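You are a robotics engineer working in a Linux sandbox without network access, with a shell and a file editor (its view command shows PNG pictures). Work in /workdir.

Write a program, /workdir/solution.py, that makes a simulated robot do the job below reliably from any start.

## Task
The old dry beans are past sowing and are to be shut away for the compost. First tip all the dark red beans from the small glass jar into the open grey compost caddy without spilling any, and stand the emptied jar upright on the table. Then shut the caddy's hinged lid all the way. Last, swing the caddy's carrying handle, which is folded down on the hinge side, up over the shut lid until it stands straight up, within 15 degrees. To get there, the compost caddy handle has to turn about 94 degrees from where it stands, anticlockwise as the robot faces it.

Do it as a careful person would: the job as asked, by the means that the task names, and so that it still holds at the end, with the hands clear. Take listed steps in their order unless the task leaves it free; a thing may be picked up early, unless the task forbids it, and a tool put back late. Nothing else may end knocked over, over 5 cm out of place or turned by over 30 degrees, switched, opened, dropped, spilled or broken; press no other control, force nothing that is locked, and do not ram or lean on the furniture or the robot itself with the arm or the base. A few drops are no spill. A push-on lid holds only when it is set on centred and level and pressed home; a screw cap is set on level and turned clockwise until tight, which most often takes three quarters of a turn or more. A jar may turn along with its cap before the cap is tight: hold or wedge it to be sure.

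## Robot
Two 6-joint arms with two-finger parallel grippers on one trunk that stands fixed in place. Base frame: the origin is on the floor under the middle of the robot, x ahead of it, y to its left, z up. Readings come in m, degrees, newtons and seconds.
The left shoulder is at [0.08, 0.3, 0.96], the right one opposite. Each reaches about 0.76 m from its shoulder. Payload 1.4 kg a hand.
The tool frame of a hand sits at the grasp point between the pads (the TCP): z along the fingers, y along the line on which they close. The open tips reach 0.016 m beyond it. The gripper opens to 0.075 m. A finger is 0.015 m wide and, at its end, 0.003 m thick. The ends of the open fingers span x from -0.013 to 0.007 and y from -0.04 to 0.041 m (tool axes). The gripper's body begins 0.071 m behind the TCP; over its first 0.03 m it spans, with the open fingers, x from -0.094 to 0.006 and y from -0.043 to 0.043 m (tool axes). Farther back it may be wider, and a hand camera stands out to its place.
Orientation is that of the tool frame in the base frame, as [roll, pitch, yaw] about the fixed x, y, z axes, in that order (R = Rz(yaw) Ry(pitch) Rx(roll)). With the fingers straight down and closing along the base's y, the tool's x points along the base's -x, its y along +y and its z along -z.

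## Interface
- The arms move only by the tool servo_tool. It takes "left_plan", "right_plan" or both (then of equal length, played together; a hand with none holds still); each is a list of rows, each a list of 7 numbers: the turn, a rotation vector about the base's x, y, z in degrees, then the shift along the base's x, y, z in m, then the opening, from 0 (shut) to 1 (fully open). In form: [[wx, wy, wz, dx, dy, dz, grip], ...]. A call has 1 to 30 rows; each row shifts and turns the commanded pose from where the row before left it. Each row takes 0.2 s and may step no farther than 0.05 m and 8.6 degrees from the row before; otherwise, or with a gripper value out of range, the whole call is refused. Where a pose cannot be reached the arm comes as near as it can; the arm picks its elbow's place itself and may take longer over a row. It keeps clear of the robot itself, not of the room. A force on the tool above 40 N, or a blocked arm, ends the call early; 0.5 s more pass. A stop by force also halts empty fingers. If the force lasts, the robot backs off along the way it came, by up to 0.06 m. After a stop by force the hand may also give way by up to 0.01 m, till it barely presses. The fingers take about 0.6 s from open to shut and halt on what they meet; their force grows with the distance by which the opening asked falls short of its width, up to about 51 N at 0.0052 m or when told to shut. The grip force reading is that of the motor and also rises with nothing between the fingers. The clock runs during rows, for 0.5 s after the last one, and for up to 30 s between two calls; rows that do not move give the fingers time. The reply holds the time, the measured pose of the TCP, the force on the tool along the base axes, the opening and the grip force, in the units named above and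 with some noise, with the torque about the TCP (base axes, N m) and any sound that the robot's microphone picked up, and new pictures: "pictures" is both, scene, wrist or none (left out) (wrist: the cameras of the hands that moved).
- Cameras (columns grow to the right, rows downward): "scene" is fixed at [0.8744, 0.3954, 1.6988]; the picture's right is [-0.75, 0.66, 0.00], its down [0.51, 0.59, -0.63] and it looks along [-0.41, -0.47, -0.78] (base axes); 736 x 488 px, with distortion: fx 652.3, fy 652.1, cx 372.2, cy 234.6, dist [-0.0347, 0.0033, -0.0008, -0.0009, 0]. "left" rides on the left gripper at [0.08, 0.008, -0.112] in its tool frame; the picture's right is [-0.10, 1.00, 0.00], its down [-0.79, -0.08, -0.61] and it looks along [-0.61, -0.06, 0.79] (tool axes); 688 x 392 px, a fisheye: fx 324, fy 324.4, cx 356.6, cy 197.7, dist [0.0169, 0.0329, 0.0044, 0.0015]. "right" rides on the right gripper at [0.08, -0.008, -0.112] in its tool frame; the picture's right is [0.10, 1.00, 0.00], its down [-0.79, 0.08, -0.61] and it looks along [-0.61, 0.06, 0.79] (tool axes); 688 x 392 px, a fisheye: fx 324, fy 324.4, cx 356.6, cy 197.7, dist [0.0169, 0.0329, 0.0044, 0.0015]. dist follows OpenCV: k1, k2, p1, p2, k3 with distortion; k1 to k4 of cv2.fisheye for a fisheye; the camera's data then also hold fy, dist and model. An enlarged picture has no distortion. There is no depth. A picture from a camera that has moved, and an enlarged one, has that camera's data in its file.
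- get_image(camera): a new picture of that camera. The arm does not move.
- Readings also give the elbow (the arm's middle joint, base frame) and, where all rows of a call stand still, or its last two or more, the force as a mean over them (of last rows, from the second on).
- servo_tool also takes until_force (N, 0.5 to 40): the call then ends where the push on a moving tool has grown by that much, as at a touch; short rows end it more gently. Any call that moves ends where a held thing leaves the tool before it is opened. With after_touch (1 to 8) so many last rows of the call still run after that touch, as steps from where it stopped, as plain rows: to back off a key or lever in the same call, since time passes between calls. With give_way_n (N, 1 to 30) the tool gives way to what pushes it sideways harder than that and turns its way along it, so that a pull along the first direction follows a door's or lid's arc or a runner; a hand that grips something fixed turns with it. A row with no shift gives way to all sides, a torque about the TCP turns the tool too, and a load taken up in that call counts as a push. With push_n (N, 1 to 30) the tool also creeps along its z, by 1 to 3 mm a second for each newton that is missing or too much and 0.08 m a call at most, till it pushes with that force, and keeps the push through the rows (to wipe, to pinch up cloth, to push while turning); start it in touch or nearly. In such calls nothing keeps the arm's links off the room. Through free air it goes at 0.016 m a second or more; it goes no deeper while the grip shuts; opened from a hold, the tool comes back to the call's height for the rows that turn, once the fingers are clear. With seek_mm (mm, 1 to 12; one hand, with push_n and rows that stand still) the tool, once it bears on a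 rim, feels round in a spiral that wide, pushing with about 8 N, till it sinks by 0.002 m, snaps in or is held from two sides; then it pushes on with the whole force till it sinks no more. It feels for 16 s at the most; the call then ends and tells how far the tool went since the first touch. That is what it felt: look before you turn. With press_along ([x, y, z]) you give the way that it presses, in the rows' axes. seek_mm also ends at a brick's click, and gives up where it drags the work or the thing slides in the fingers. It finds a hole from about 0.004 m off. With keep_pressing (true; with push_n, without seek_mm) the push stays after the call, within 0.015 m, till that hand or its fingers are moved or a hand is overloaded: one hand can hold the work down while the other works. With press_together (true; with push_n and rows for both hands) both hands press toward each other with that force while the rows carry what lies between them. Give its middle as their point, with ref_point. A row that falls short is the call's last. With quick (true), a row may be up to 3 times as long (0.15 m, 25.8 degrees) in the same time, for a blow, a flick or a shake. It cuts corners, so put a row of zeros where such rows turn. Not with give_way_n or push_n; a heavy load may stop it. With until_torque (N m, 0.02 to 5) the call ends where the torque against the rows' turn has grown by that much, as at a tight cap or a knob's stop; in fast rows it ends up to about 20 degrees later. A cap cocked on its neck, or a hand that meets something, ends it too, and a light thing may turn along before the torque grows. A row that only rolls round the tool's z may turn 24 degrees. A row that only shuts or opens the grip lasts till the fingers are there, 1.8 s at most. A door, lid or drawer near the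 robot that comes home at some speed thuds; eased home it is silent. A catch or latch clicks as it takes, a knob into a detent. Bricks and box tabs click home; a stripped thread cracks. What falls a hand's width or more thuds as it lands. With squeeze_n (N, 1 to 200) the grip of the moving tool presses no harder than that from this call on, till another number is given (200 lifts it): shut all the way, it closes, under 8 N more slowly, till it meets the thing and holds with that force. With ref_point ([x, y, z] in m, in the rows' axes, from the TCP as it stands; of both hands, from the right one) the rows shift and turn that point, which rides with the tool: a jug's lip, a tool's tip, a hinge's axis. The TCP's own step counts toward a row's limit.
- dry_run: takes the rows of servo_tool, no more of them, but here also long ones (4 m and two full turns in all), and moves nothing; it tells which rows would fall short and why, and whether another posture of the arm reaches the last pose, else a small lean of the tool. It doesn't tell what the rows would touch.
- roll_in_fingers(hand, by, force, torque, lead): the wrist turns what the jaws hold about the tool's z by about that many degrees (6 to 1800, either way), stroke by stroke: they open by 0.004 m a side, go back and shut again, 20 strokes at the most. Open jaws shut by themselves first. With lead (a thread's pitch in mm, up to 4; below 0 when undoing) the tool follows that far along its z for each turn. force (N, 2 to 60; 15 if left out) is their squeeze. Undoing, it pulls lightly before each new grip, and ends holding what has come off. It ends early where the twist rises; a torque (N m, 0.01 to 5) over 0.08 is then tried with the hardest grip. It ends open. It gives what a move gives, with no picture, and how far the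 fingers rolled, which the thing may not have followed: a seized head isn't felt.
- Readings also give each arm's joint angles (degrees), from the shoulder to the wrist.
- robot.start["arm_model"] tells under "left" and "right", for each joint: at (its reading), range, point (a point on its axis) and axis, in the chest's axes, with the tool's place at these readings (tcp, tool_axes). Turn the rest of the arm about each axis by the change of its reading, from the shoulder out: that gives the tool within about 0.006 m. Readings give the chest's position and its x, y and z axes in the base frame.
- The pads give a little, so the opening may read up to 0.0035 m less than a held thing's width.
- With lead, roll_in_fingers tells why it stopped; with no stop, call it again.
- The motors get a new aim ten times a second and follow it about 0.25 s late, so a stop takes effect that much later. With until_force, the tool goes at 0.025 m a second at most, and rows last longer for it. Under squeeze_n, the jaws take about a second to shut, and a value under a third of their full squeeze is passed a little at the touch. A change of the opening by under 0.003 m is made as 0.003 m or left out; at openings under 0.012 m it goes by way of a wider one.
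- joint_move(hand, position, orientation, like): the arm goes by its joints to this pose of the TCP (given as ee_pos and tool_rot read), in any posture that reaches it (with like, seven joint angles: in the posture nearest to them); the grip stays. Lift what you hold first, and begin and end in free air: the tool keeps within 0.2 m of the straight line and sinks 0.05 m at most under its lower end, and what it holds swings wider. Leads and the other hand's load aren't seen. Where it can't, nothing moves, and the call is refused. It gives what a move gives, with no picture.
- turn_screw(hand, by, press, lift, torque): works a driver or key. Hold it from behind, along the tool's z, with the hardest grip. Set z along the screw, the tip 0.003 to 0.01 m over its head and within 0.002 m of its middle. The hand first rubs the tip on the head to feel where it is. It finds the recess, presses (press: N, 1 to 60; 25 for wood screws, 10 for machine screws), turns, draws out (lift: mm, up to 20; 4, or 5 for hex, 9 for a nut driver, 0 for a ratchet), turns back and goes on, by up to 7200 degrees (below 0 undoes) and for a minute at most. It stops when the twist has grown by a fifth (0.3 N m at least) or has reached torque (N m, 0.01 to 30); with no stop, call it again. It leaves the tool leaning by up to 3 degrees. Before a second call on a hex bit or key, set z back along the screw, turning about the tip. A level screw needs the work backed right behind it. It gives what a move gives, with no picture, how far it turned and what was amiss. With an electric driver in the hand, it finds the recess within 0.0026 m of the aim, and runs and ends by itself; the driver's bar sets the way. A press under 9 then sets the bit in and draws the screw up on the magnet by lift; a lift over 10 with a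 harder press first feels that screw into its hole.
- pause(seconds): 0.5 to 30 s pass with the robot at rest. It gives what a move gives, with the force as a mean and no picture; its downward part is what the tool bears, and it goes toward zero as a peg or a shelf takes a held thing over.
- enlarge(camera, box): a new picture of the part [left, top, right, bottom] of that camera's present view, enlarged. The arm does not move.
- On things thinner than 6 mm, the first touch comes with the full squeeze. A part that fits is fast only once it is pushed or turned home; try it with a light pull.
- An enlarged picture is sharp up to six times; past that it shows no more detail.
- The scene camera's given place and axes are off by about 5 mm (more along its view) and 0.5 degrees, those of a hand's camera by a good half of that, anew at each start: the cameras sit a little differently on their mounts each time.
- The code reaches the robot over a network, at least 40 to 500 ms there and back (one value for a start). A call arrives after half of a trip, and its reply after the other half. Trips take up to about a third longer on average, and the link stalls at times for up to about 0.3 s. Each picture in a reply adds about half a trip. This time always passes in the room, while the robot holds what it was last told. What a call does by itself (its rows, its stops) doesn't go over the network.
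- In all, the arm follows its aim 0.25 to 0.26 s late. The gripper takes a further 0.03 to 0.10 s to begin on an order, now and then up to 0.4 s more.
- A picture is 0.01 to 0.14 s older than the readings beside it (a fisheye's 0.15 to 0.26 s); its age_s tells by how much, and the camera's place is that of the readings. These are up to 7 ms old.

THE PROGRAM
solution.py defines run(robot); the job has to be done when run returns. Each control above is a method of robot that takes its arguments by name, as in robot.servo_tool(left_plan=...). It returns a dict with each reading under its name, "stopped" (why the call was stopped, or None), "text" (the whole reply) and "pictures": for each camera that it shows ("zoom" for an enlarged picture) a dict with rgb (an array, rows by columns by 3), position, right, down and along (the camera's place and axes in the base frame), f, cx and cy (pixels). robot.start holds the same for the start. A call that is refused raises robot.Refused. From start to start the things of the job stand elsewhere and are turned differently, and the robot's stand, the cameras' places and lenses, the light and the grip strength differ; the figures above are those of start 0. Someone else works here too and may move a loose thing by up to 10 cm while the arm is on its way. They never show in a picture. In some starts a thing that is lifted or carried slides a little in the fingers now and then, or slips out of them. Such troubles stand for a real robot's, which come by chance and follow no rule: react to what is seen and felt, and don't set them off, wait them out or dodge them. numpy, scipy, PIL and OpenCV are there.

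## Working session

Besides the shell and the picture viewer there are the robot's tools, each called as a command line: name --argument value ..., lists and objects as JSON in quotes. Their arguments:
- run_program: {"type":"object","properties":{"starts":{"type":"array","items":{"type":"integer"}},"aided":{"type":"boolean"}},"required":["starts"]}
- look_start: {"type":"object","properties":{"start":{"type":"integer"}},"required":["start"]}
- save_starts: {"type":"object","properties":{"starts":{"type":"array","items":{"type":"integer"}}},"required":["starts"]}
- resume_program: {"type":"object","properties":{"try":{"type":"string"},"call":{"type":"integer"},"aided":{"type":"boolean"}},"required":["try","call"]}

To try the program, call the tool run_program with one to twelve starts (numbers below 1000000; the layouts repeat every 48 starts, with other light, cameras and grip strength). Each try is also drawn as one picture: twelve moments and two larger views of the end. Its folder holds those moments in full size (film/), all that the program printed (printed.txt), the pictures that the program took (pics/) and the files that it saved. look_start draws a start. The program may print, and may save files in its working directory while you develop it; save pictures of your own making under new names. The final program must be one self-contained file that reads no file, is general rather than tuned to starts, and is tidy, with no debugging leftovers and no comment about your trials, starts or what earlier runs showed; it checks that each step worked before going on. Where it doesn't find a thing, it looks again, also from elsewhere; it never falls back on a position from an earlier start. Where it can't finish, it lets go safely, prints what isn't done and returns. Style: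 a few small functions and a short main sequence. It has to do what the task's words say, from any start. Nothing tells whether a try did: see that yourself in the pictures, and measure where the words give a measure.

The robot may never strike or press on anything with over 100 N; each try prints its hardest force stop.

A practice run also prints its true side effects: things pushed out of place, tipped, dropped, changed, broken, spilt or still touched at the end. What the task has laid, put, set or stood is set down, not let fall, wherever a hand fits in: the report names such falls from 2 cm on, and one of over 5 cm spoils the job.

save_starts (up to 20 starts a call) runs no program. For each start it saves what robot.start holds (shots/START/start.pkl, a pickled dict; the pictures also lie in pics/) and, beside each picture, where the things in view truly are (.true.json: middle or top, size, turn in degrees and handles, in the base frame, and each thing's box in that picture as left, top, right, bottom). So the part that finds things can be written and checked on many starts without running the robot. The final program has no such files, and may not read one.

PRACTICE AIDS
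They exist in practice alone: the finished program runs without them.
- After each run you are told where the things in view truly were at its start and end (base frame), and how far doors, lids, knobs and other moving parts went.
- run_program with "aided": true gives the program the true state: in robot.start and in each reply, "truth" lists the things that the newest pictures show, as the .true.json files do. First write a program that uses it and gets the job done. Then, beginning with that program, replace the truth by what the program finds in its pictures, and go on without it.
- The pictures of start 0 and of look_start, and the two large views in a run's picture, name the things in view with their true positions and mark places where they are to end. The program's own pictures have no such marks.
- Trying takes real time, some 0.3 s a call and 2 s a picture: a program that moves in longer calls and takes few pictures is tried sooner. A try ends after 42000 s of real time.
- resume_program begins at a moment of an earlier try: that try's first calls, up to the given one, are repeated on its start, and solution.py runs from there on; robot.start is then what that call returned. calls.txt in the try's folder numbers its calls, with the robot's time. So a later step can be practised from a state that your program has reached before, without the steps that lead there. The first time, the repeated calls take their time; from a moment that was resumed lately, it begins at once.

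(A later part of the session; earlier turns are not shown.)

View /workdir/dev/v.png

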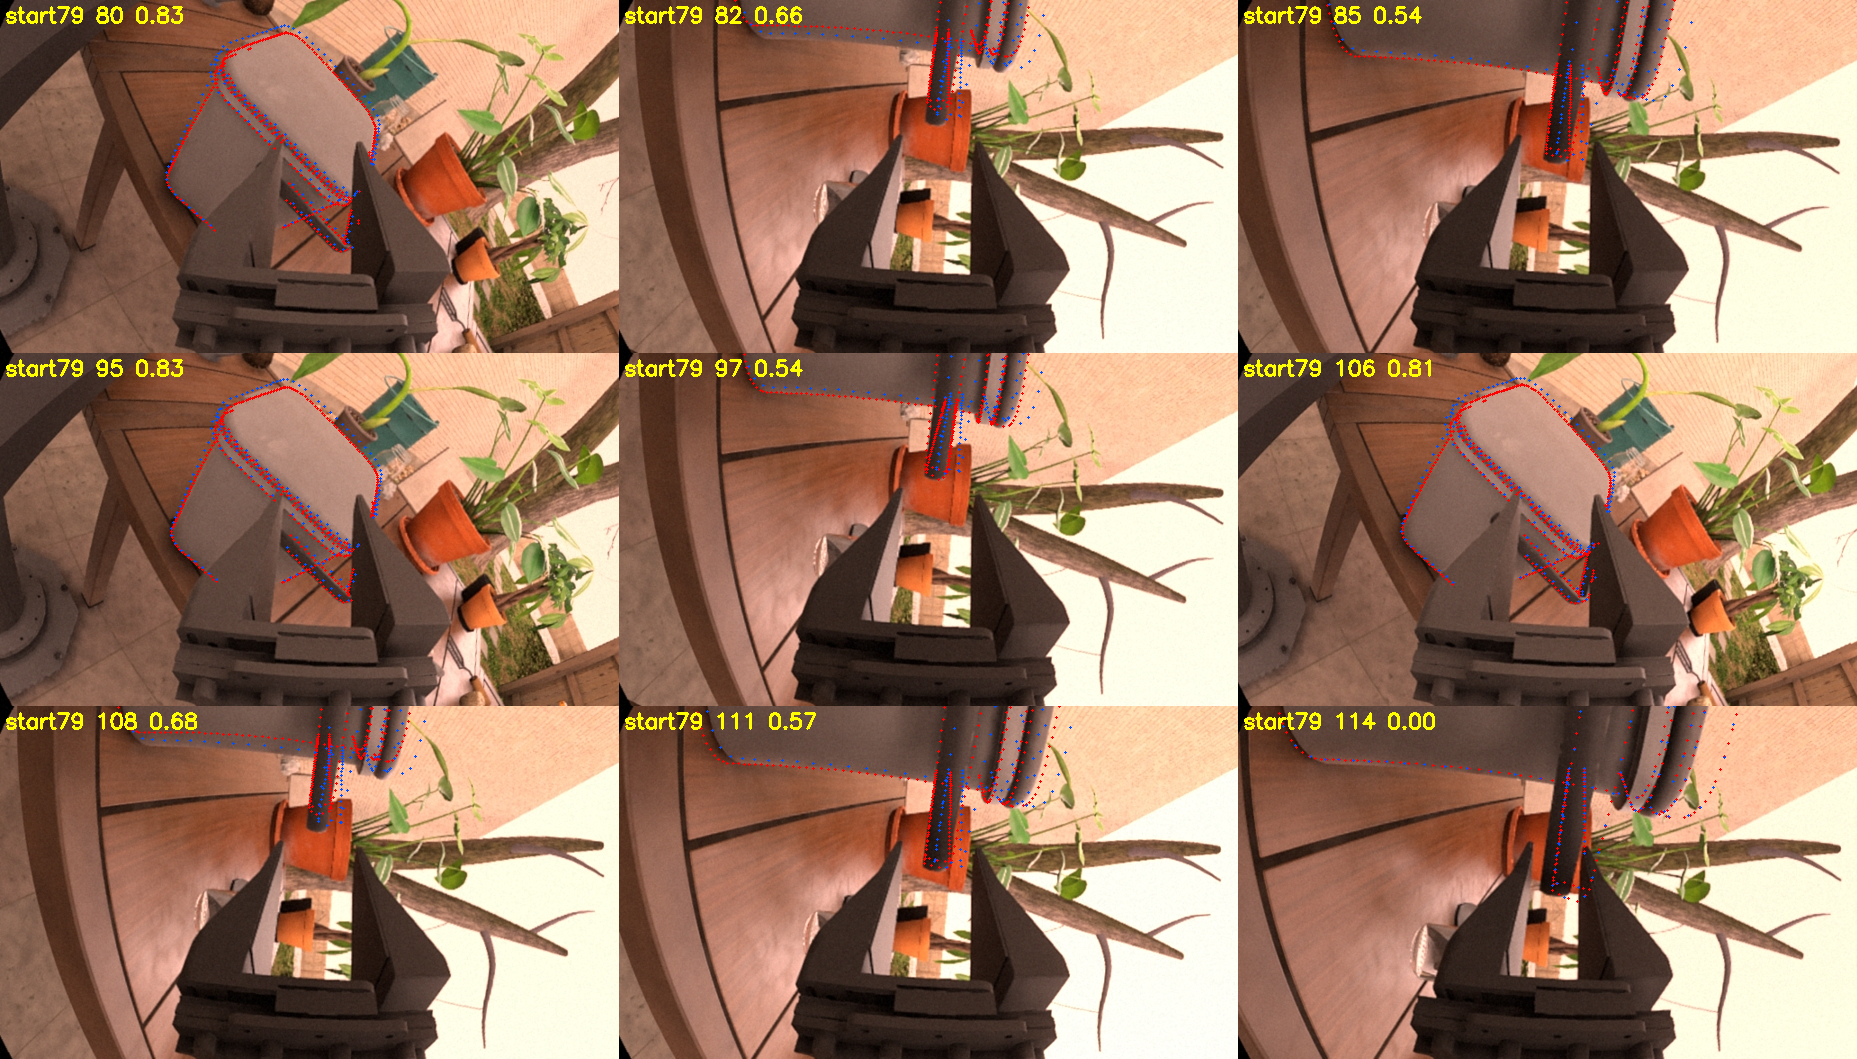

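```bash
cd /workdir/dev; wc -l src/*.py; cat src/a_base.py
```

```text
  247 src/a_base.py
  241 src/b_vision.py
  244 src/c_plan.py
  500 src/d_motion.py
 1232 total
"""Tip the beans into the compost caddy, shut its lid and stand its handle up."""
from itertools import product

import cv2
import numpy as np
from scipy.spatial.transform import Rotation

X, Y, UP = np.eye(3)
rad = np.radians
RNG = np.random.default_rng(0)

# The things of the job (m). The caddy's frame stands on the table, with x toward the lid's hinge.
TABLE = 0.74
JAR_R, JAR_H = 0.033, 0.085
RIM, HINGE, PIVOT = 0.188, (0.095, 0, 0.189), (0, 0, 0.16)
HANDLE_R, HANDLE_W, HANDLE_BEND, STRAP = 0.127, 0.113, 0.015, (0.0075, 0.0027)
LID_OPEN, HANDLE_DOWN = rad(108), rad(-94)
FULL_JAR, EMPTY_JAR = 2.2, 1.2
POUR_FROM, POUR_TO, POUR_BEST = rad([66, 122, 140])

# The arms. A posture is (base yaw, shoulder, elbow, wrist pitch, wrist yaw, roll).
BASE = {"left": np.array([0.06, 0.3, 0.96]), "right": np.array([0.06, -0.3, 0.96])}
PARK = {"left": rad([45, -60, 130, 25, 0, 0]), "right": rad([-45, -60, 130, 25, 0, 0])}
LOOKOUTS = rad([[0, 80, 70, 0, 0], [5, 80, 85, 0, 0]])
OFFSET, UPPER, FORE, LINK, CRANK = 0.02, 0.264, 0.2522, 0.074, rad(13.76)
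TCP = np.array([0.044, 0, 0.1663])
LOW, HIGH = rad([-140, -88, 31, -88, -88, -118]), rad([140, 118, 165, 88, 88, 118])
REACH, FOLD = 0.5095, rad(178)
STIFFNESS = np.array([80, 80, 80, 10, 10, 10])
OPEN, WIDE, FORK = 0.075, 0.037, 0.024
PAD = np.array([[-13, 0, 16], [7, 0, 16], [-30, 0, -25], [5, 0, -25]]) / 1e3
CAMERA, GAZE = np.array([0.08, 0, -0.112]), np.array([-0.42, 0, 0.9075])


class Hitch(Exception):
    """A step didn't work, and may be tried again; the message says what was seen or felt."""


# ---------------------------------------------------------------- poses (4 x 4, any number at once)

def dot(a, b):
    return (a * b).sum(-1)


def unit(v):
    return v / (np.linalg.norm(v, axis=-1, keepdims=True) + 1e-12)


def frame(position=(0, 0, 0), axes=np.eye(3)):
    position, axes = np.asarray(position, float), np.asarray(axes, float)
    pose = np.zeros(np.broadcast_shapes(position.shape[:-1], axes.shape[:-2]) + (4, 4))
    pose[..., :3, :3], pose[..., :3, 3], pose[..., 3, 3] = axes, position, 1
    return pose


def shift(x=0, y=0, z=0):
    return frame(np.stack(np.broadcast_arrays(x, y, z), -1))


def turn(axis, angle):
    angle = np.asarray(angle, float)[..., None, None]
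    k = np.cross(np.eye(3), axis)
    return frame(axes=np.eye(3) + np.sin(angle) * k + (1 - np.cos(angle)) * (k @ k))


def inverse(pose):
    axes = np.swapaxes(pose[..., :3, :3], -1, -2)
    return frame(-(axes @ pose[..., :3, 3:])[..., 0], axes)


def place(pose, points):
    return points @ np.swapaxes(pose[..., :3, :3], -1, -2) + pose[..., None, :3, 3]


def apart(a, b):
    return np.linalg.norm((a - b)[..., :3, 3], axis=-1)


def row(a, b):
    """The turn (degrees) and shift that lead from pose a to pose b."""
    return np.r_[Rotation.from_matrix(b[:3, :3] @ a[:3, :3].T).as_rotvec(degrees=True), (b - a)[:3, 3]]


def resample(path, at):
    return np.stack([np.interp(at, np.arange(len(path)), column) for column in np.transpose(path)], -1)


LEVEL = frame(axes=np.array([-UP, Y, X]).T)


def search(cost, low, high, chains=4, rounds=40, seeds=400, brood=32):
    """The cheapest point of a box and its cost, by an evolution strategy; cost rates many points at once."""
    low, span, n = np.array(low, float), np.subtract(high, low), len(low)

    def rate(points):
        return cost(low + span * points.reshape(-1, n)).reshape(points.shape[:-1])

    pool = RNG.random((chains, seeds, n))
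    pool[0, 0] = 0.5
    mean = pool[np.arange(chains), rate(pool).argmin(1)]
    spread = np.tile(0.01 * np.eye(n), (chains, 1, 1))
    for _ in range(rounds):
        steps = RNG.normal(size=(chains, brood, n)) @ np.linalg.cholesky(spread).swapaxes(1, 2)
        trial = np.clip(mean[:, None] + steps, 0, 1)
        trial[:, 0] = mean
        elite = np.take_along_axis(trial, rate(trial).argsort(1)[:, :brood // 4, None], 1)
        moves = elite - mean[:, None]
        spread = 0.75 * spread + moves.swapaxes(1, 2) @ moves / brood + 1e-9 * np.eye(n)
        mean = elite.mean(1)
    costs = rate(mean)
    return low + span * mean[costs.argmin()], costs.min()


# ---------------------------------------------------------------- the arm's model

def chain(hand, q):
    """The frames of upper arm, forearm, wrist and tool in posture q."""
    upper = frame(BASE[hand]) @ turn(UP, q[..., 0]) @ shift(OFFSET) @ turn(Y, q[..., 1])
    fore = upper @ shift(z=UPPER) @ turn(Y, q[..., 2] - CRANK)
    wrist = fore @ shift(z=FORE) @ turn(Y, q[..., 3] + CRANK) @ shift(z=LINK)
    return upper, fore, wrist, wrist @ turn(X, -q[..., 4]) @ turn(UP, q[..., 5]) @ frame(TCP)


def tool_at(hand, q):
    return chain(hand, q)[-1]


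def solve(hand, pose):
    """The posture for a tool pose, and how much reach is left there."""
    x, z = pose[..., :3, 0], pose[..., :3, 2]
    wrist = pose[..., :3, 3] - pose[..., :3, :3] @ TCP - BASE[hand]
    out = unit(wrist * [1, 1, 0])
    pitch = np.arctan2(-z[..., 2], dot(z, out)) + np.pi / 2
    under = np.cos(pitch)[..., None] * out - np.sin(pitch)[..., None] * UP
    r, h = dot(wrist, out) - OFFSET - LINK * np.sin(pitch), wrist[..., 2] - LINK * np.cos(pitch)
    span = np.clip(np.hypot(r, h), 0.05, REACH)
    bend = np.arccos((span**2 - UPPER**2 - FORE**2) / (2 * UPPER * FORE))
    lean = np.arctan2(r, h) - np.arctan2(FORE * np.sin(bend), UPPER + FORE * np.cos(bend))
    q = [np.arctan2(wrist[..., 1], wrist[..., 0]), lean, bend + CRANK, pitch - lean - bend - CRANK,
         np.arcsin(np.clip(dot(z, np.cross(UP, out)), -1, 1)), np.arctan2(dot(x, np.cross(z, under)), dot(x, under))]
    return np.stack(q, -1), REACH - np.hypot(r, h)


def posture(hand, pose):
    return solve(hand, pose)[0]


def levers(hand, q):
    """How far the tool moves for each radian of each joint."""
    at = tool_at(hand, q[..., None, :] + 1e-4 * np.eye(7, 6))[..., :3, 3]
    return (at[..., :6, :] - at[..., 6:, :]) / 1e-4


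def joint_room(q):
    """How far the arm is from a joint's end, from folding its hand onto itself and from having its wrist over its base."""
    lean = np.cumsum(q[..., 1:4], -1) - [0, CRANK, 0]
    out = OFFSET + np.sin(lean) @ [UPPER, FORE, LINK]
    return np.min([(q - LOW).min(-1), (HIGH - q).min(-1), FOLD - q[..., 2] - q[..., 3], 4 * (out - 0.055)], 0)


# Balls (x, y, z, radius) that fill each part in its own frame.
FINGER = np.array([[0, 1, 10, 5], [-8, 2, 4, 5], [1, 3, -4, 6], [-14, 4, -8, 7], [-2, 6, -18, 8], [-22, 7, -22, 9],
                   [-6, 10, -36, 12], [-34, 11, -38, 13], [-10, 15, -58, 18], [-44, 15, -58, 18], [-78, 16, -64, 18]]) / 1e3
PALM = np.array([[x, y, -83, 17] for x in (-8, -44, -80) for y in (-32, 0, 32)] + [[-44, 0, z, 33] for z in (-112, -145, -178)]
                + [[-82, 0, -110, 20], [5, 0, -128, 14], [30, 0, -128, 14], [55, 0, -128, 14], [88, 0, -123, 19]]) / 1e3
WRIST = np.array([[-64, 0, 0, 42], [-10, 0, -72, 48], [-50, 0, -60, 36]]) / 1e3
FOREARM = np.array([[0, 0, 0, 48], [-25, 0, 50, 42], [-22, 0, 100, 38], [-15, 0, 150, 38], [-8, 0, 200, 38]]) / 1e3
UPPERARM = np.array([[0, 0, z, 42] for z in (150, 210)]) / 1e3
TIPS = 16


def hand_balls(width, jar=None):
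    """The balls of the hand, the fingertips' first, and of a jar held at that pose in the tool frame."""
    fingers = np.stack([(FINGER + [0, width / 2, 0, 0]) * [1, side, 1, 1] for side in (1, -1)], 1).reshape(-1, 4)
    held = [] if jar is None else [np.c_[place(jar, np.outer([0.015, 0.07], UP)), [0.036, 0.036]]]
    return np.vstack([fingers, PALM, *held])


def arm_balls(hand, q, shape):
    parts = [UPPERARM, FOREARM, WRIST, shape][::-1]
    centres = [place(pose, part[:, :3]) for pose, part in zip(chain(hand, q)[::-1], parts)]
    return np.concatenate(centres, -2).astype(np.float32), np.vstack(parts)[:, 3].astype(np.float32)


# ---------------------------------------------------------------- the room's model

def slab(pose, half, corner=0.0):
    """A solid: a box about a pose, its upright edges rounded."""
    return inverse(pose).astype(np.float32), np.float32(half), np.float32(corner)


def distance(points, solid):
    to_local, half, corner = solid
    d = np.abs(place(to_local, points)) - half
    a, b, up = d[..., 0] + corner, d[..., 1] + corner, d[..., 2]
    flat = np.hypot(np.maximum(a, 0), np.maximum(b, 0)) + np.minimum(np.maximum(a, b), 0) - corner
    return np.hypot(np.maximum(flat, 0), np.maximum(up, 0)) + np.minimum(np.maximum(flat, up), 0)


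def displaced(solids, by):
    return [(to_local @ inverse(by), half, corner) for to_local, half, corner in solids]


def standing(x, y, yaw=0):
    return shift(x, y, TABLE) @ turn(UP, yaw)


def lid_frame(caddy, angle):
    return caddy @ frame(HINGE) @ turn(Y, angle)


def handle_frame(caddy, angle):
    return caddy @ frame(PIVOT) @ turn(Y, -angle)


def strap(u):
    """A frame on the handle's strap, u along it from the middle, in the handle's frame; z points inward."""
    straight, sign = HANDLE_W - HANDLE_BEND, np.sign(u)
    bend = np.clip((np.abs(u) - straight) / HANDLE_BEND, 0, np.pi / 2)
    rest = np.maximum(np.abs(u) - straight - HANDLE_BEND * np.pi / 2, 0)
    return (shift(0, np.clip(u, -straight, straight), HANDLE_R - HANDLE_BEND) @ turn(X, -sign * bend)
            @ shift(0, sign * rest, HANDLE_BEND) @ turn(X, np.pi))


def body_solids(caddy):
    return [slab(caddy @ shift(z=RIM / 2), (0.095, 0.108, RIM / 2), 0.032)]


def lid_solids(caddy, angle, thick=0.014):
    return [slab(lid_frame(caddy, angle) @ shift(-0.098, 0, 0.013 - thick / 2), (0.098, 0.108, thick / 2), 0.032)]


def handle_solids(caddy, angle):
    return [slab(handle_frame(caddy, angle) @ shift(z=HANDLE_R / 2), (STRAP[0], HANDLE_W + STRAP[1], HANDLE_R / 2 + STRAP[1]))]


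def jar_solids(jar):
    return [slab(jar @ shift(z=JAR_H / 2), (JAR_R, JAR_R, JAR_H / 2), JAR_R)]


def table_top(height=TABLE):
    return slab(shift(z=height - 0.5), (3, 3, 0.5))


TRUNK = [slab(shift(0.02, 0, 0.84), (0.135, 0.44, 0.065)), slab(shift(z=1.4), (0.06, 0.06, 0.5), 0.06)]
# The part of the table that is kept for tall things: the watering can on the left, the potted plants behind it.
PLANTS = [slab(shift(0.18, 0.72, 0.5), (0.3, 0.3, 0.445), 0.05), slab(turn(UP, rad(45)) @ shift(1.09, 0.1, 0.5), (0.3, 0.4, 0.56), 0.07)]
```

```bash
cd /workdir/dev; cat src/b_vision.py
```

```text
from a_base import *


# ---------------------------------------------------------------- seeing

class View:
    """A picture, with its camera and the maps that the models are matched against."""

    def __init__(self, picture, blockers):
        self.picture, self.blockers = picture, blockers
        self.eye = np.array(picture["position"], float)
        self.axes = np.array([picture["right"], picture["down"], picture["along"]], float)
        rgb = cv2.GaussianBlur(picture["rgb"].astype(np.float32), (0, 0), 1.0)
        r, g, b = cv2.split(rgb)
        tint = np.log((rgb + 10) / (g[..., None] + 10))
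        more_red, _, more_blue = cv2.split(tint - np.median(tint, (0, 1)))
        self.red = np.clip(np.min([more_red + more_blue, 2 * (more_red - more_blue), 0.5 + more_blue], 0) / 0.12 - 1, 0, 1)
        warmth = np.log((np.maximum(r, g) + 10) / (b + 10))
        self.grey = np.clip((0.19 - warmth + np.percentile(warmth, 10)) / 0.08, 0, 1)
        self.light = np.log(rgb.mean(2) + 15)
        self.edges = self.edge_distances(np.dstack([self.light, 2 * np.log((r + 15) / (b + 15))]))

    @staticmethod
    def edge_distances(layers):
        """For eight directions, how far each pixel is from an edge that runs that way."""
        dx, dy = cv2.Sobel(layers, -1, 1, 0), cv2.Sobel(layers, -1, 0, 1)
        best = np.hypot(dx, dy).argmax(2)[..., None]
        dx, dy = (np.take_along_axis(d, best, 2)[..., 0] * 1000 for d in (dx, dy))
        strong = max(180.0, 3.0 * float(np.median(np.hypot(dx, dy))))
        edge = cv2.Canny(dx.astype(np.int16), dy.astype(np.int16), strong / 2, strong, L2gradient=True) > 0
        way = np.arctan2(dx, -dy)
        along = [edge & (np.abs(np.sin(way - k * np.pi / 8)) < 0.33) for k in range(8)]
        return np.stack([cv2.distanceTransform((~a).astype(np.uint8), cv2.DIST_L2, 5) for a in along], -1)

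    def project(self, points):
        p = self.picture
        x, y, z = np.moveaxis((points - self.eye) @ self.axes.T, -1, 0)
        r = np.hypot(x, y) + 1e-9
        if p.get("model") == "fisheye":
            angle = np.arctan2(r, z)
            scale = angle * np.polyval([*p["dist"][::-1], 1], np.minimum(angle, 1.3) ** 2) / r
        else:
            z = np.maximum(z, 1e-3)
            scale = np.polyval([*p.get("dist", [0, 0])[1::-1], 1], np.minimum(r / z, 1) ** 2) / z
        return p["cx"] + p["f"] * x * scale, p["cy"] + p.get("fy", p["f"]) * y * scale

    def pick(self, layer, pixels, *more, outside=0.0):
        u, v = (np.rint(c).astype(int) for c in pixels)
        rows, columns = layer.shape[:2]
        inside = (u >= 0) & (u < columns) & (v >= 0) & (v < rows)
        return np.where(inside, layer[(v.clip(0, rows - 1), u.clip(0, columns - 1), *more)], outside)

    def pixels_per_metre(self, point):
        return self.picture["f"] / np.linalg.norm(point - self.eye)

    def shows(self, points, solids=()):
        """Which points lie in the picture, and behind neither the robot nor the solids."""
        way = unit(self.eye - points)
        seen = self.pick(self.light, self.project(points)) > 0
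        reach = np.linalg.norm(self.eye - points, axis=-1, keepdims=True)
        for centres, radii in self.blockers:
            offsets = centres - points[:, None]
            along = np.clip(dot(offsets, way[:, None]), 0, reach)
            beside = np.linalg.norm(offsets - along[..., None] * way[:, None], axis=-1) > radii
            seen &= (beside | (np.linalg.norm(centres - self.eye, axis=-1) < 0.04)).all(1)
        ray = points[:, None] + np.minimum(np.arange(0.008, 0.35, 0.008), reach)[..., None] * way[:, None]
        for solid in solids:
            seen &= distance(ray, solid).min(1) > 0
        return seen

    def match(self, poses, dashes, tolerance):
        """For each pose, the share of a model's dashes that lie on edges of the picture."""
        (u, v), (u2, v2) = (self.project(place(poses, dashes[:, end])) for end in (0, 1))
        way = np.rint(np.arctan2(v2 - v, u2 - u) * 8 / np.pi).astype(int) % 8
        off = self.pick(self.edges, (u, v), way, outside=99)
        scale = tolerance * self.pixels_per_metre(poses[..., :3, 3].reshape(-1, 3).mean(0))
        return (1 / (1 + (off / scale) ** 2)).sum(-1) / max(len(dashes), 20)

    def mean(self, layer, poses, points, outside=0.0):
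        return self.pick(layer, self.project(place(poses, points)), outside=outside).mean(-1)


def ring(half_x, half_y, corner, z):
    """A closed, level, rounded rectangle."""
    angles = np.concatenate([np.linspace(k, k + 1, 7) for k in range(4)]) * np.pi / 2
    signs = np.repeat([[1, 1], [-1, 1], [-1, -1], [1, -1]], 7, 0)
    flat = signs * [half_x - corner, half_y - corner] + corner * np.c_[np.cos(angles), np.sin(angles)]
    return np.c_[np.vstack([flat, flat[:1]]), np.full(29, z)]


def contour(eye, *rings):
    """The outline, seen from the eye, of the convex body that the rings span."""
    cloud = np.vstack(rings)
    ahead = unit(cloud.mean(0) - eye)
    side = unit(np.cross(ahead, UP))
    flat = (cloud - eye) @ np.array([side, np.cross(ahead, side)]).T / dot(cloud - eye, ahead)[:, None]
    corners = cv2.convexHull(flat.astype(np.float32), returnPoints=False)[:, 0]
    return cloud[np.r_[corners, corners[0]]]


def dashed(lines, spacing):
    """Evenly spaced short dashes, each a pair of points, along some lines."""
    dashes = []
    for line in lines:
        run = np.r_[0, np.cumsum(np.linalg.norm(np.diff(line, axis=0), axis=1))]
        at = np.arange(spacing / 3, run[-1] - 0.002, spacing)[:, None] + [0, 0.002]
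        dashes.append(np.stack([np.interp(at, run, c) for c in line.T], -1))
    return np.vstack(dashes)


def fit(view, pose, dashes_at, slack, swivel, bonus=lambda poses: 0):
    """The pose near a guess at which a model matches best, and its score.

    The model may shift by slack and turn by swivel (each along its x, y, z); the second pass is a finer one.
    """
    for share, tolerance, chains in ((1, 0.004, 6), (0.4, 0.0015, 3)):
        dashes = dashes_at(pose)
        if len(dashes) < 8:
            return pose, 0.0
        middle = frame(dashes[:, 0].mean(0))

        def moved(v):
            return pose @ middle @ frame(v[..., :3], Rotation.from_rotvec(v[..., 3:]).as_matrix()) @ inverse(middle)

        def cost(v):
            poses = moved(v)
            return 0.02 * ((v / (box + 1e-9)) ** 2).sum(-1) - view.match(poses, dashes, tolerance) - bonus(poses)

        box = share * np.r_[slack, swivel]
        v, price = search(cost, -box, box, chains=chains, rounds=22)
        pose = moved(v)
    return pose, -price


def handle_lines(eye, angle):
    """Both edges of the handle's strap, seen from the eye, in the caddy's frame."""
    at = handle_frame(frame(), angle) @ strap(np.linspace(-0.225, 0.225, 91))
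    across = unit(np.cross(at[:, :3, 1], eye - at[:, :3, 3]))
    half = np.hypot(STRAP[0] * dot(across, at[:, :3, 0]), STRAP[1] * dot(across, at[:, :3, 2]))[:, None]
    return [at[:, :3, 3] + half * across, at[:, :3, 3] - half * across]


def rings(*sections):
    """Level sections of the caddy, each given as half its depth, its corners' radius and its height."""
    return [ring(half, half + 0.013, corner, z) for half, corner, z in sections]


TUB = rings((0.075, 0.028, 0.002), (0.0885, 0.03, 0.178))
BAND = rings((0.095, 0.038, 0.178), (0.095, 0.038, RIM))
MOUTH = rings((0.086, 0.028, RIM))
COVER = np.vstack(rings((0.091, 0.032, -0.0005), (0.095, 0.036, 0.004), (0.095, 0.036, 0.008), (0.0935, 0.034, 0.011), (0.09, 0.031, 0.0125)))


def caddy_dashes(view, caddy, lid, handle, spacing=0.012, body=True, hidden_by=()):
    """The edges of the caddy that show in this view, in its own frame; the handle's if its angle is given."""
    eye = place(inverse(caddy), view.eye[None])[0]
    cover = lid_frame(frame(), lid) @ shift(-0.095)
    lines = [] if handle is None else handle_lines(eye, handle)
    if body:
        lines += [contour(eye, *TUB), contour(eye, place(cover, COVER)), *BAND, *MOUTH]
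    solids = [slab(caddy @ shift(z=0.09), (0.07, 0.083, 0.09), 0.026), slab(caddy @ shift(z=0.14), (0.08, 0.093, 0.04), 0.028),
              slab(caddy @ shift(z=0.182), (0.092, 0.105, 0.005), 0.036), slab(caddy @ cover @ shift(z=0.006), (0.09, 0.103, 0.006), 0.034)]
    dashes = dashed(lines, spacing)
    return dashes[view.shows(place(caddy, dashes[:, 0]), [*solids, *hidden_by])]


def fit_caddy(view, caddy, lid, handle):
    return fit(view, caddy, lambda pose: caddy_dashes(view, pose, lid, handle), [0.02, 0.02, 0], [0, 0, 0.15])


CORE = np.vstack([ring(0.06, 0.07, 0.03, z)[:28:3] for z in (0.03, 0.08, 0.13, 0.18)])


def fit_near_caddy(view, caddy, lid, handle, slack, hidden_by=()):
    """The caddy's pose in a hand camera's view, and its score; the hand's own errors make it seem to lean."""
    core = CORE[view.shows(place(caddy, CORE), hidden_by)]
    greyness = (lambda poses: 0.3 * view.mean(view.grey, poses, core, outside=0.8)) if len(core) else (lambda poses: 0.25)
    return fit(view, caddy, lambda pose: caddy_dashes(view, pose, lid, handle, 0.005, True, hidden_by), [slack] * 3, [2.5 * slack] * 3, greyness)


def spot_caddy(view, lid, handle, yaws):
    """The likeliest pose of the caddy anywhere before the robot, at one of these yaws, and its score."""
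    x, y = (c.ravel() for c in np.meshgrid(np.arange(0.25, 0.85, 0.012), np.arange(-0.5, 0.5, 0.012)))
    inner = np.vstack([ring(0.06, 0.06, 0.06, z)[:28:4] for z in (0.03, 0.1, 0.17)])
    grey = view.mean(view.grey, standing(x, y), inner)
    likely = np.argsort(-grey)[:max(400, (grey > 0.85).sum())]
    found, blockers, view.blockers = [], view.blockers, ()
    for yaw in yaws:
        poses = standing(x[likely], y[likely], yaw)
        scores = view.match(poses, caddy_dashes(view, standing(0.55, 0, yaw), lid, handle, 0.02), 0.006)
        found.append((scores.max(), poses[scores.argmax()]))
    view.blockers = blockers
    found.sort(key=lambda one: -one[0])
    return max((fit_caddy(view, pose, lid, handle) for _, pose in found[:6]), key=lambda one: one[1])


BEANS = np.vstack([ring(0.02, 0.02, 0.02, z)[:28:3] for z in (0.015, 0.03)])


def jar_dashes(view, jar, solids=()):
    eye = place(inverse(jar), view.eye[None])[0]
    foot, rim = ring(JAR_R, JAR_R, JAR_R, 0.002), ring(JAR_R, JAR_R, JAR_R, JAR_H)
    dashes = dashed([contour(eye, foot, rim), ring(0.031, 0.031, 0.031, JAR_H)], 0.004)
    return dashes[view.shows(place(jar, dashes[:, 0]), solids)]


def fit_jar(view, jar, solids, slack, swivel):
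    """The pose of the jar with its beans near a guess, and its score."""
    beans = BEANS[view.shows(place(jar, BEANS), solids)]
    redness = (lambda poses: 0.4 * view.mean(view.red, poses, beans)) if len(beans) else (lambda poses: 0)
    return fit(view, jar, lambda pose: jar_dashes(view, pose, solids), slack, swivel, redness)


def spot_jar(view, solids):
    """The pose of the jar, found by its patch of dark red anywhere within reach; None if there is no such patch."""
    poses = standing(*(c.ravel() for c in np.meshgrid(np.arange(0.15, 0.9, 0.008), np.arange(-0.9, 0.9, 0.008))))
    in_reach = np.min([apart(poses, standing(*base[:2])) for base in BASE.values()], 0) < 0.82
    poses = poses[in_reach & (np.min([distance(poses[:, :3, 3] + 0.04 * UP, solid) for solid in solids], 0) > 0.01)]
    patch = view.mean(view.red, poses, BEANS) - view.mean(view.red, poses, ring(0.06, 0.06, 0.06, 0.02)[::2])
    patch *= view.mean(view.light, poses, BEANS) < np.median(view.light) - 0.1
    pose, score = fit_jar(view, poses[patch.argmax()], solids, [0.03, 0.03, 0], [0, 0, 0])
    return pose if patch.max() > 0.4 and score > 0.45 else None


def bean_area(view, jar):
    """How much of the jar's inside is bean red, in square metres."""
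    inside = np.zeros(view.red.shape, np.uint8)
    corners = np.stack(view.project(place(jar, contour(place(inverse(jar), view.eye[None])[0], ring(0.03, 0.03, 0.03, 0), ring(0.03, 0.03, 0.03, 0.03)))), -1)
    cv2.fillConvexPoly(inside, corners.astype(np.int32), 1)
    blobs = cv2.morphologyEx(inside * (view.red > 0.5), cv2.MORPH_OPEN, np.ones((5, 5)))
    return blobs.sum() / view.pixels_per_metre(jar[:3, 3]) ** 2


def handle_angle(view, caddy, lid):
    """The angle at which the handle's strap shows most clearly, of those at which it stays: folded down, or about upright."""
    def evidence(angle):
        dashes = caddy_dashes(view, caddy, lid, angle, 0.008, body=False)
        return (view.match(caddy, dashes, 0.002) - 0.25) * np.sqrt(len(dashes))

    angle = max(rad(np.r_[-94:-82:1.5, -30:31:1.5, 83.5:95:1.5]), key=evidence)
    return angle if abs(angle) < rad(60) else np.copysign(HANDLE_DOWN, angle)
```

```bash
cd /workdir/dev; cat src/c_plan.py
```

```text
from a_base import *


# ---------------------------------------------------------------- planning

def short(value, wanted, scale):
    """A cost that is about 1 at the wanted value, fades above it and climbs below it."""
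    return 2 * np.logaddexp(0, (wanted - value) / scale) ** 2


def gaps(hand, q, shape, solids, touched=()):
    """The arm's distance from each solid; the fingertips don't count for the touched ones."""
    centres, radii = arm_balls(hand, q, shape)
    firsts = [0] * len(solids) + [TIPS] * len(touched)
    return np.stack([(distance(centres[..., first:, :], solid) - radii[first:]).min(-1)
                     for solid, first in zip([*solids, *touched], firsts)], -1)


def strain(hand, poses, shape, solids, touched=(), clear=0.02):
    """The cost of taking the tool through poses (plans x steps): joint ends, reach, jumps and near misses.

    A nearly straight elbow costs too, as the joints' friction then reads as a great force on the tool.
    """
    q, slack = solve(hand, poses)
    cost = short(joint_room(q), rad(0.5), rad(1)) + short(slack, 0, 0.002) + 0.2 * short(slack, 0.012, 0.006)
    cost += short(gaps(hand, q, shape, solids, touched), clear, 0.008).sum(-1)
    jumps = np.abs(np.diff(q, axis=-2)).max((-1, -2), initial=0)
    return (cost.max(-1) + cost.mean(-1)) / 2 + short(-jumps, -rad(50), rad(8))


def tilt_of(jar):
    return np.arccos(np.clip(jar[..., 2, 2], -1, 1))


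def plan_route(hand, start, goal, shape, solids, jar=None):
    """Postures that lead round the solids and high over the table, a held jar never tilting far."""
    t, ends = np.linspace(0, 1, 28)[:, None], np.array([start, goal])
    bulge = 4 * t * (1 - t)

    def path(v):
        return start + (goal - start) * t + bulge * (v[..., None, :6] * (1 - t) + v[..., None, 6:] * t)

    def overtilt(q):
        if jar is None:
            return np.zeros(q.shape[:-1])
        allowed = np.maximum(np.linspace(*tilt_of(tool_at(hand, ends) @ jar), len(t)), rad(48))
        return np.maximum(tilt_of(tool_at(hand, q) @ jar) - allowed, 0)

    def cost(v):
        q = path(v)
        gap = gaps(hand, q, shape, [table_top(), *solids])
        steps = short(gap[..., 1:], 0.03, 0.012).sum(-1) + short(gap[..., 0], 0.1 * np.sqrt(bulge[:, 0]), 0.015)
        steps += 40 * np.maximum(-joint_room(q), 0) + 0.3 * short(q[..., 2], rad(45), rad(6)) + 1000 * np.maximum(0.008 - gap, 0).sum(-1)
        return (steps + (overtilt(q) / rad(4)) ** 2).mean(-1) + 0.5 * (v**2).sum(-1)

    at_start, at_goal = gaps(hand, ends, shape, solids)
    needed = np.minimum(at_start - 0.005, np.clip(at_goal - 0.005, -0.004, 0.015))
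    for chains in (1, 4, 8):
        q = path(search(cost, [-1.2] * 12, [1.2] * 12, chains=chains, rounds=30, seeds=30)[0])
        if (gaps(hand, q, shape, solids) > needed).all() and overtilt(q).max() < rad(8) and joint_room(q).min() > min(joint_room(ends).min(), 0) - rad(3):
            return q
    raise Hitch("there is no clear way for the arm")


def backed(pose, back):
    """The tool pose drawn back from a grip on the jar, on a line that slopes up a little."""
    level = unit(pose[..., :3, 2] * [1, 1, 0])
    return frame(np.asarray(back)[..., None] * (0.2 * UP - level)) @ pose


def side_grip(yaw, pitch, height, depth):
    """The tool's pose in the jar's frame."""
    return turn(UP, yaw) @ shift(depth, 0, height) @ turn(Y, pitch) @ LEVEL


def plan_grasp(hand, jar, solids):
    """A grip from the side, and its cost."""
    def cost(v):
        poses = backed((jar @ side_grip(*v.T))[:, None], np.array([0.1, 0.05, 0]))
        q = posture(hand, poses[:, -1])
        low = short(gaps(hand, q, hand_balls(OPEN), [table_top(jar[2, 3])])[:, 0], 0.01, 0.004)
        odd = (((v[:, 1:] - [rad(24), 0.062, 0]) / [rad(6), 0.01, 0.006]) ** 2).sum(-1) + q[:, 4] ** 2
        return strain(hand, poses, hand_balls(OPEN), solids) + low + odd

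    v, cost = search(cost, [-2.5, rad(14), 0.05, -0.026], [2.5, rad(35), 0.076, 0.004], chains=2)
    return side_grip(*v), cost


def plan_rest(hand, jar, held, solids):
    """The nearest pose to this one at which the hand, holding the jar so, has room to stand it and draw back."""
    def pose(v):
        return shift(v[..., 0], v[..., 1]) @ jar @ turn(UP, v[..., 2])

    def cost(v):
        tool = (pose(v) @ inverse(held))[:, None]
        return (strain(hand, tool, hand_balls(OPEN, held), solids) + strain(hand, backed(tool, [0.09]), hand_balls(OPEN), solids)
                + np.abs(v) @ [400, 400, 30])

    return pose(search(cost, [-0.12, -0.12, -0.8], [0.12, 0.12, 0.8], chains=2, rounds=25)[0])


def jar_tipped(lip, heading, tilt, side):
    """The jar's pose when it tips that way over a lip, which lies at the angle side round its rim."""
    return frame(lip) @ turn(UP, heading) @ turn(Y, tilt) @ shift(-JAR_R, 0, -JAR_H) @ turn(UP, -side)


def landing_room(caddy, lip, heading, tilt):
    """How far inside the caddy's opening the beans fall, slow and fast ones from both edges of the stream."""
    spout = (turn(UP, heading) @ turn(Y, tilt))[..., None, :3, :3]
    edge, fast = np.array([[-1, 0], [1, 0], [-1, 1], [1, 1]]).T[..., None]
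    sideways, speed = edge * spout[..., 1], fast * np.interp(tilt, rad([70, 112]), [0.2, 0.55])[..., None, None]
    start, velocity = lip[..., None, :] + 0.018 * sideways, speed * spout[..., 2] + 0.1 * sideways
    drop = np.maximum(start[..., 2] - TABLE - RIM, 0)
    time = (velocity[..., 2] + np.sqrt(velocity[..., 2] ** 2 + 2 * 9.8 * drop)) / 9.8
    return -distance(start + velocity * time[..., None], slab(caddy, (0.085, 0.098, 9), 0.025)).max(-1)


def plan_pour(hand, caddy, jar, solids, least_tilt):
    """The poses through which the jar (held at a pose in the tool frame) is tipped over the caddy, and their cost.

    A knot is the lip's place over the rim's middle (3), the hand's bearing, the side of the jar that the
    beans leave by, which is to lie between the fingers, and the tilt. The steepest knot is the hardest to
    reach, so it is found first, and the way to it is worked out backward from there.
    """
    out = caddy[:3, 3] - BASE[hand]
    shape, tool = hand_balls(2 * JAR_R, jar), inverse(jar)

    def spout(knots):
        heading = np.arctan2(out[1], out[0]) + knots[..., 3] + knots[..., 4]
        return caddy[:3, 3] + RIM * UP + knots[..., :3], heading, knots[..., 5], knots[..., 4]

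    def leg(a, b, count=4):
        knots = np.linspace(a, b, count, axis=-2)
        lip, heading, tilt, side = spout(knots)
        spill = short(landing_room(caddy, lip, heading, tilt), np.interp(tilt, rad([68, 90]), [-0.01, 0.034]), 0.008)
        spill += (side / np.interp(tilt, rad([80, 105]), rad([110, 56]))) ** 6 + 4 * knots[..., 2]
        swing = ((a - b) ** 2) @ [10, 10, 3, 0.3, 0.3, 0]
        return strain(hand, jar_tipped(lip, heading, tilt, side) @ tool, shape, solids, clear=0.026) + spill.mean(-1) + swing

    def refine(knots, k, neighbours, reach):
        box = reach * np.array([0.07, 0.07, 0.13, 1, 0.8, 0])
        knots[k], _ = search(lambda v: sum(leg(v, knots[n]) for n in neighbours), knots[k] - box, knots[k] + box,
                             chains=2, rounds=20, seeds=150)

    def shallow(knots):
        return ((POUR_BEST - knots[..., 5]) / rad(16)) ** 2

    plans = []
    for sign in (1, -1) * 4:
        if len(plans) > 1 and min(price for price, _ in plans) < 1.5:
            break
        ends = np.sort(sign * np.array([[0.3, 0], [2, 1.4]]), axis=0)
        last, _ = search(lambda v: leg(v, v, 1) + shallow(v), [-0.07, -0.07, 0.03, *ends[0], least_tilt],
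                         [0.07, 0.07, 0.2, *ends[1], POUR_BEST], chains=6, rounds=50)
        knots = np.tile(last, (5, 1))
        knots[:, 5] = np.r_[POUR_FROM, rad([85, 98, 112]), last[5]]
        for k in (3, 2, 1, 0):
            knots[k, :5] = knots[k + 1, :5]
            refine(knots, k, [k + 1], 1)
        for k in (1, 2, 3, 4, 2, 1, 0):
            refine(knots, k, [n for n in (k - 1, k + 1) if 0 <= n < 5], 0.6)
        plans.append((leg(knots[:-1], knots[1:]).max() + shallow(last), knots))
    price, knots = min(plans, key=lambda plan: plan[0])
    return jar_tipped(*spout(resample(knots, np.linspace(0, 4, 17)))), price


def fingertips_on(hand, lid, along, across, yaw, pitch, roll):
    """The tool's pose with its fingertips on the outside of the lid; yaw counts from the arm's outward line."""
    tip = (lid @ shift(-along, across, 0.015))[..., :3, 3]
    out = tip - BASE[hand]
    return frame(tip) @ turn(UP, np.arctan2(out[..., 1], out[..., 0]) + yaw) @ turn(Y, pitch) @ LEVEL @ turn(UP, roll) @ shift(z=-0.012)


def plan_nudge(hand, caddy, solids):
    """Tool poses that push the lid from behind until it sinks by its own weight, and their cost."""
    def poses(v, count):
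        share = np.linspace(0, 1, count)
        angles = np.interp(share, [0, 1], [LID_OPEN + rad(15), rad(45)])
        first, last = v[..., None, :5], v[..., None, 5:]
        return fingertips_on(hand, lid_frame(caddy, angles), *np.moveaxis(first + (last - first) * share[:, None], -1, 0)), angles

    def cost(v):
        path, angles = poses(v, 7)
        aside = 200 * ((v[:, [0, 5]] - 0.14) ** 2).sum(-1) + 100 * (v[:, [1, 6]] ** 2).sum(-1)
        swing = 0.2 * ((v[:, 2:5] - v[:, 7:]) ** 2).sum(-1)
        return strain(hand, path, hand_balls(0), solids, lid_solids(caddy, angles, 0.06)) + aside + swing

    v, price = search(cost, [0.1, -0.07, -1.6, -0.3, -2] * 2, [0.16, 0.07, 1.6, 1.5, 2] * 2, chains=3)
    return poses(v, 12)[0], price


def plan_press(hand, caddy, solids):
    """The tool's pose in which the arm presses on the lid's catch most stiffly, and its cost."""
    def pose(v):
        return fingertips_on(hand, lid_frame(caddy, 0), *v.T)

    def cost(v):
        path = shift(z=np.array([0.04, 0])) @ pose(v)[:, None]
        give = (levers(hand, posture(hand, path[:, 1]))[..., 2] ** 2 / STIFFNESS).sum(-1)
        return strain(hand, path, hand_balls(0), solids, lid_solids(caddy, 0)) + 8 * give / v[:, 0] ** 2 + 400 * v[:, 1] ** 2

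    v, price = search(cost, [0.11, -0.04, -1.5, 0.4, -2], [0.157, 0.04, 1.5, 1.7, 2], chains=2, rounds=30)
    return pose(v), price


def plan_look(hand, near, target, span, solids):
    """A posture close to the near one in which the hand's camera looks down on the target from a span away."""
    def cost(v):
        pose = tool_at(hand, near + v)
        way = place(inverse(pose), target[None])[:, 0] - CAMERA
        askew = 30 * (1 - unit(way) @ GAZE) + 100 * (np.linalg.norm(way, axis=-1) - span) ** 2
        low = short(place(pose, CAMERA[None])[:, 0, 2] - target[2], 0.16, 0.04)
        return strain(hand, pose[:, None], hand_balls(OPEN), solids + [table_top()], clear=0.035) + askew + low + (v**2).sum(-1)

    return near + search(cost, [-0.9] * 6, [0.9] * 6, chains=2, rounds=25)[0]


def overlap(forks):
    """How far the finger that pushes the strap reaches past it, for tool poses in the handle's frame."""
    pad = PAD + np.sign(forks[..., 0, 1])[..., None, None] * Y * FORK / 2
    outside = distance(place(forks, pad), slab(turn(Y, np.pi / 2), (HANDLE_R, HANDLE_W, 9), HANDLE_BEND))
    return np.minimum(outside.max(-1), -outside.min(-1))


def plan_swing(hand, caddy, angle, solids):
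    """Tool poses, in the caddy's frame, that have the strap between the fingers from that angle to upright, and their cost."""
    def forks(v, count):
        share = np.linspace(0, 1, count)
        u, flip, depth, twist0, twist1, lean0, lean1 = v.T[..., None]
        return (shift(z=-0.015 * share**2) @ strap(u) @ turn(Y, twist0 + (twist1 - twist0) * share)
                @ turn(X, lean0 + (lean1 - lean0) * share) @ turn(UP, np.copysign(np.pi / 2, flip)) @ shift(z=depth))

    def cost(v):
        angles, back = np.linspace(angle, 0, 7), shift(z=np.array([-0.07, -0.02, 0]))
        path = handle_frame(caddy, angles) @ forks(v, 7)
        palm = gaps(hand, posture(hand, path), PALM, body_solids(caddy) + handle_solids(caddy, angles))
        price = strain(hand, path, hand_balls(FORK), solids, clear=0.012) + short(overlap(forks(v, 7)).min(-1), 0.01, 0.003)
        price += short(palm[:, 0, 0], 0.035, 0.012) + short(palm[..., 1], 0.012, 0.008).mean(-1)
        for end in (0, -1):
            price += strain(hand, path[:, end, None] @ back, hand_balls(WIDE), solids, clear=0.012) / 2
        return price + ((v[:, 2] - 0.012) / 0.012) ** 2 + 0.6 * (v[:, 3:5] ** 4).sum(-1) + 0.3 * (v[:, 3:] ** 2).sum(-1)

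    v, price = search(cost, [-0.135, -1, 0, -1.3, -1.3, -1, -1], [0.135, 1, 0.03, 1.3, 1.3, 1, 1], chains=6, rounds=36)
    return handle_frame(frame(), np.linspace(angle, 0, 16)) @ forks(v, 16), price
```

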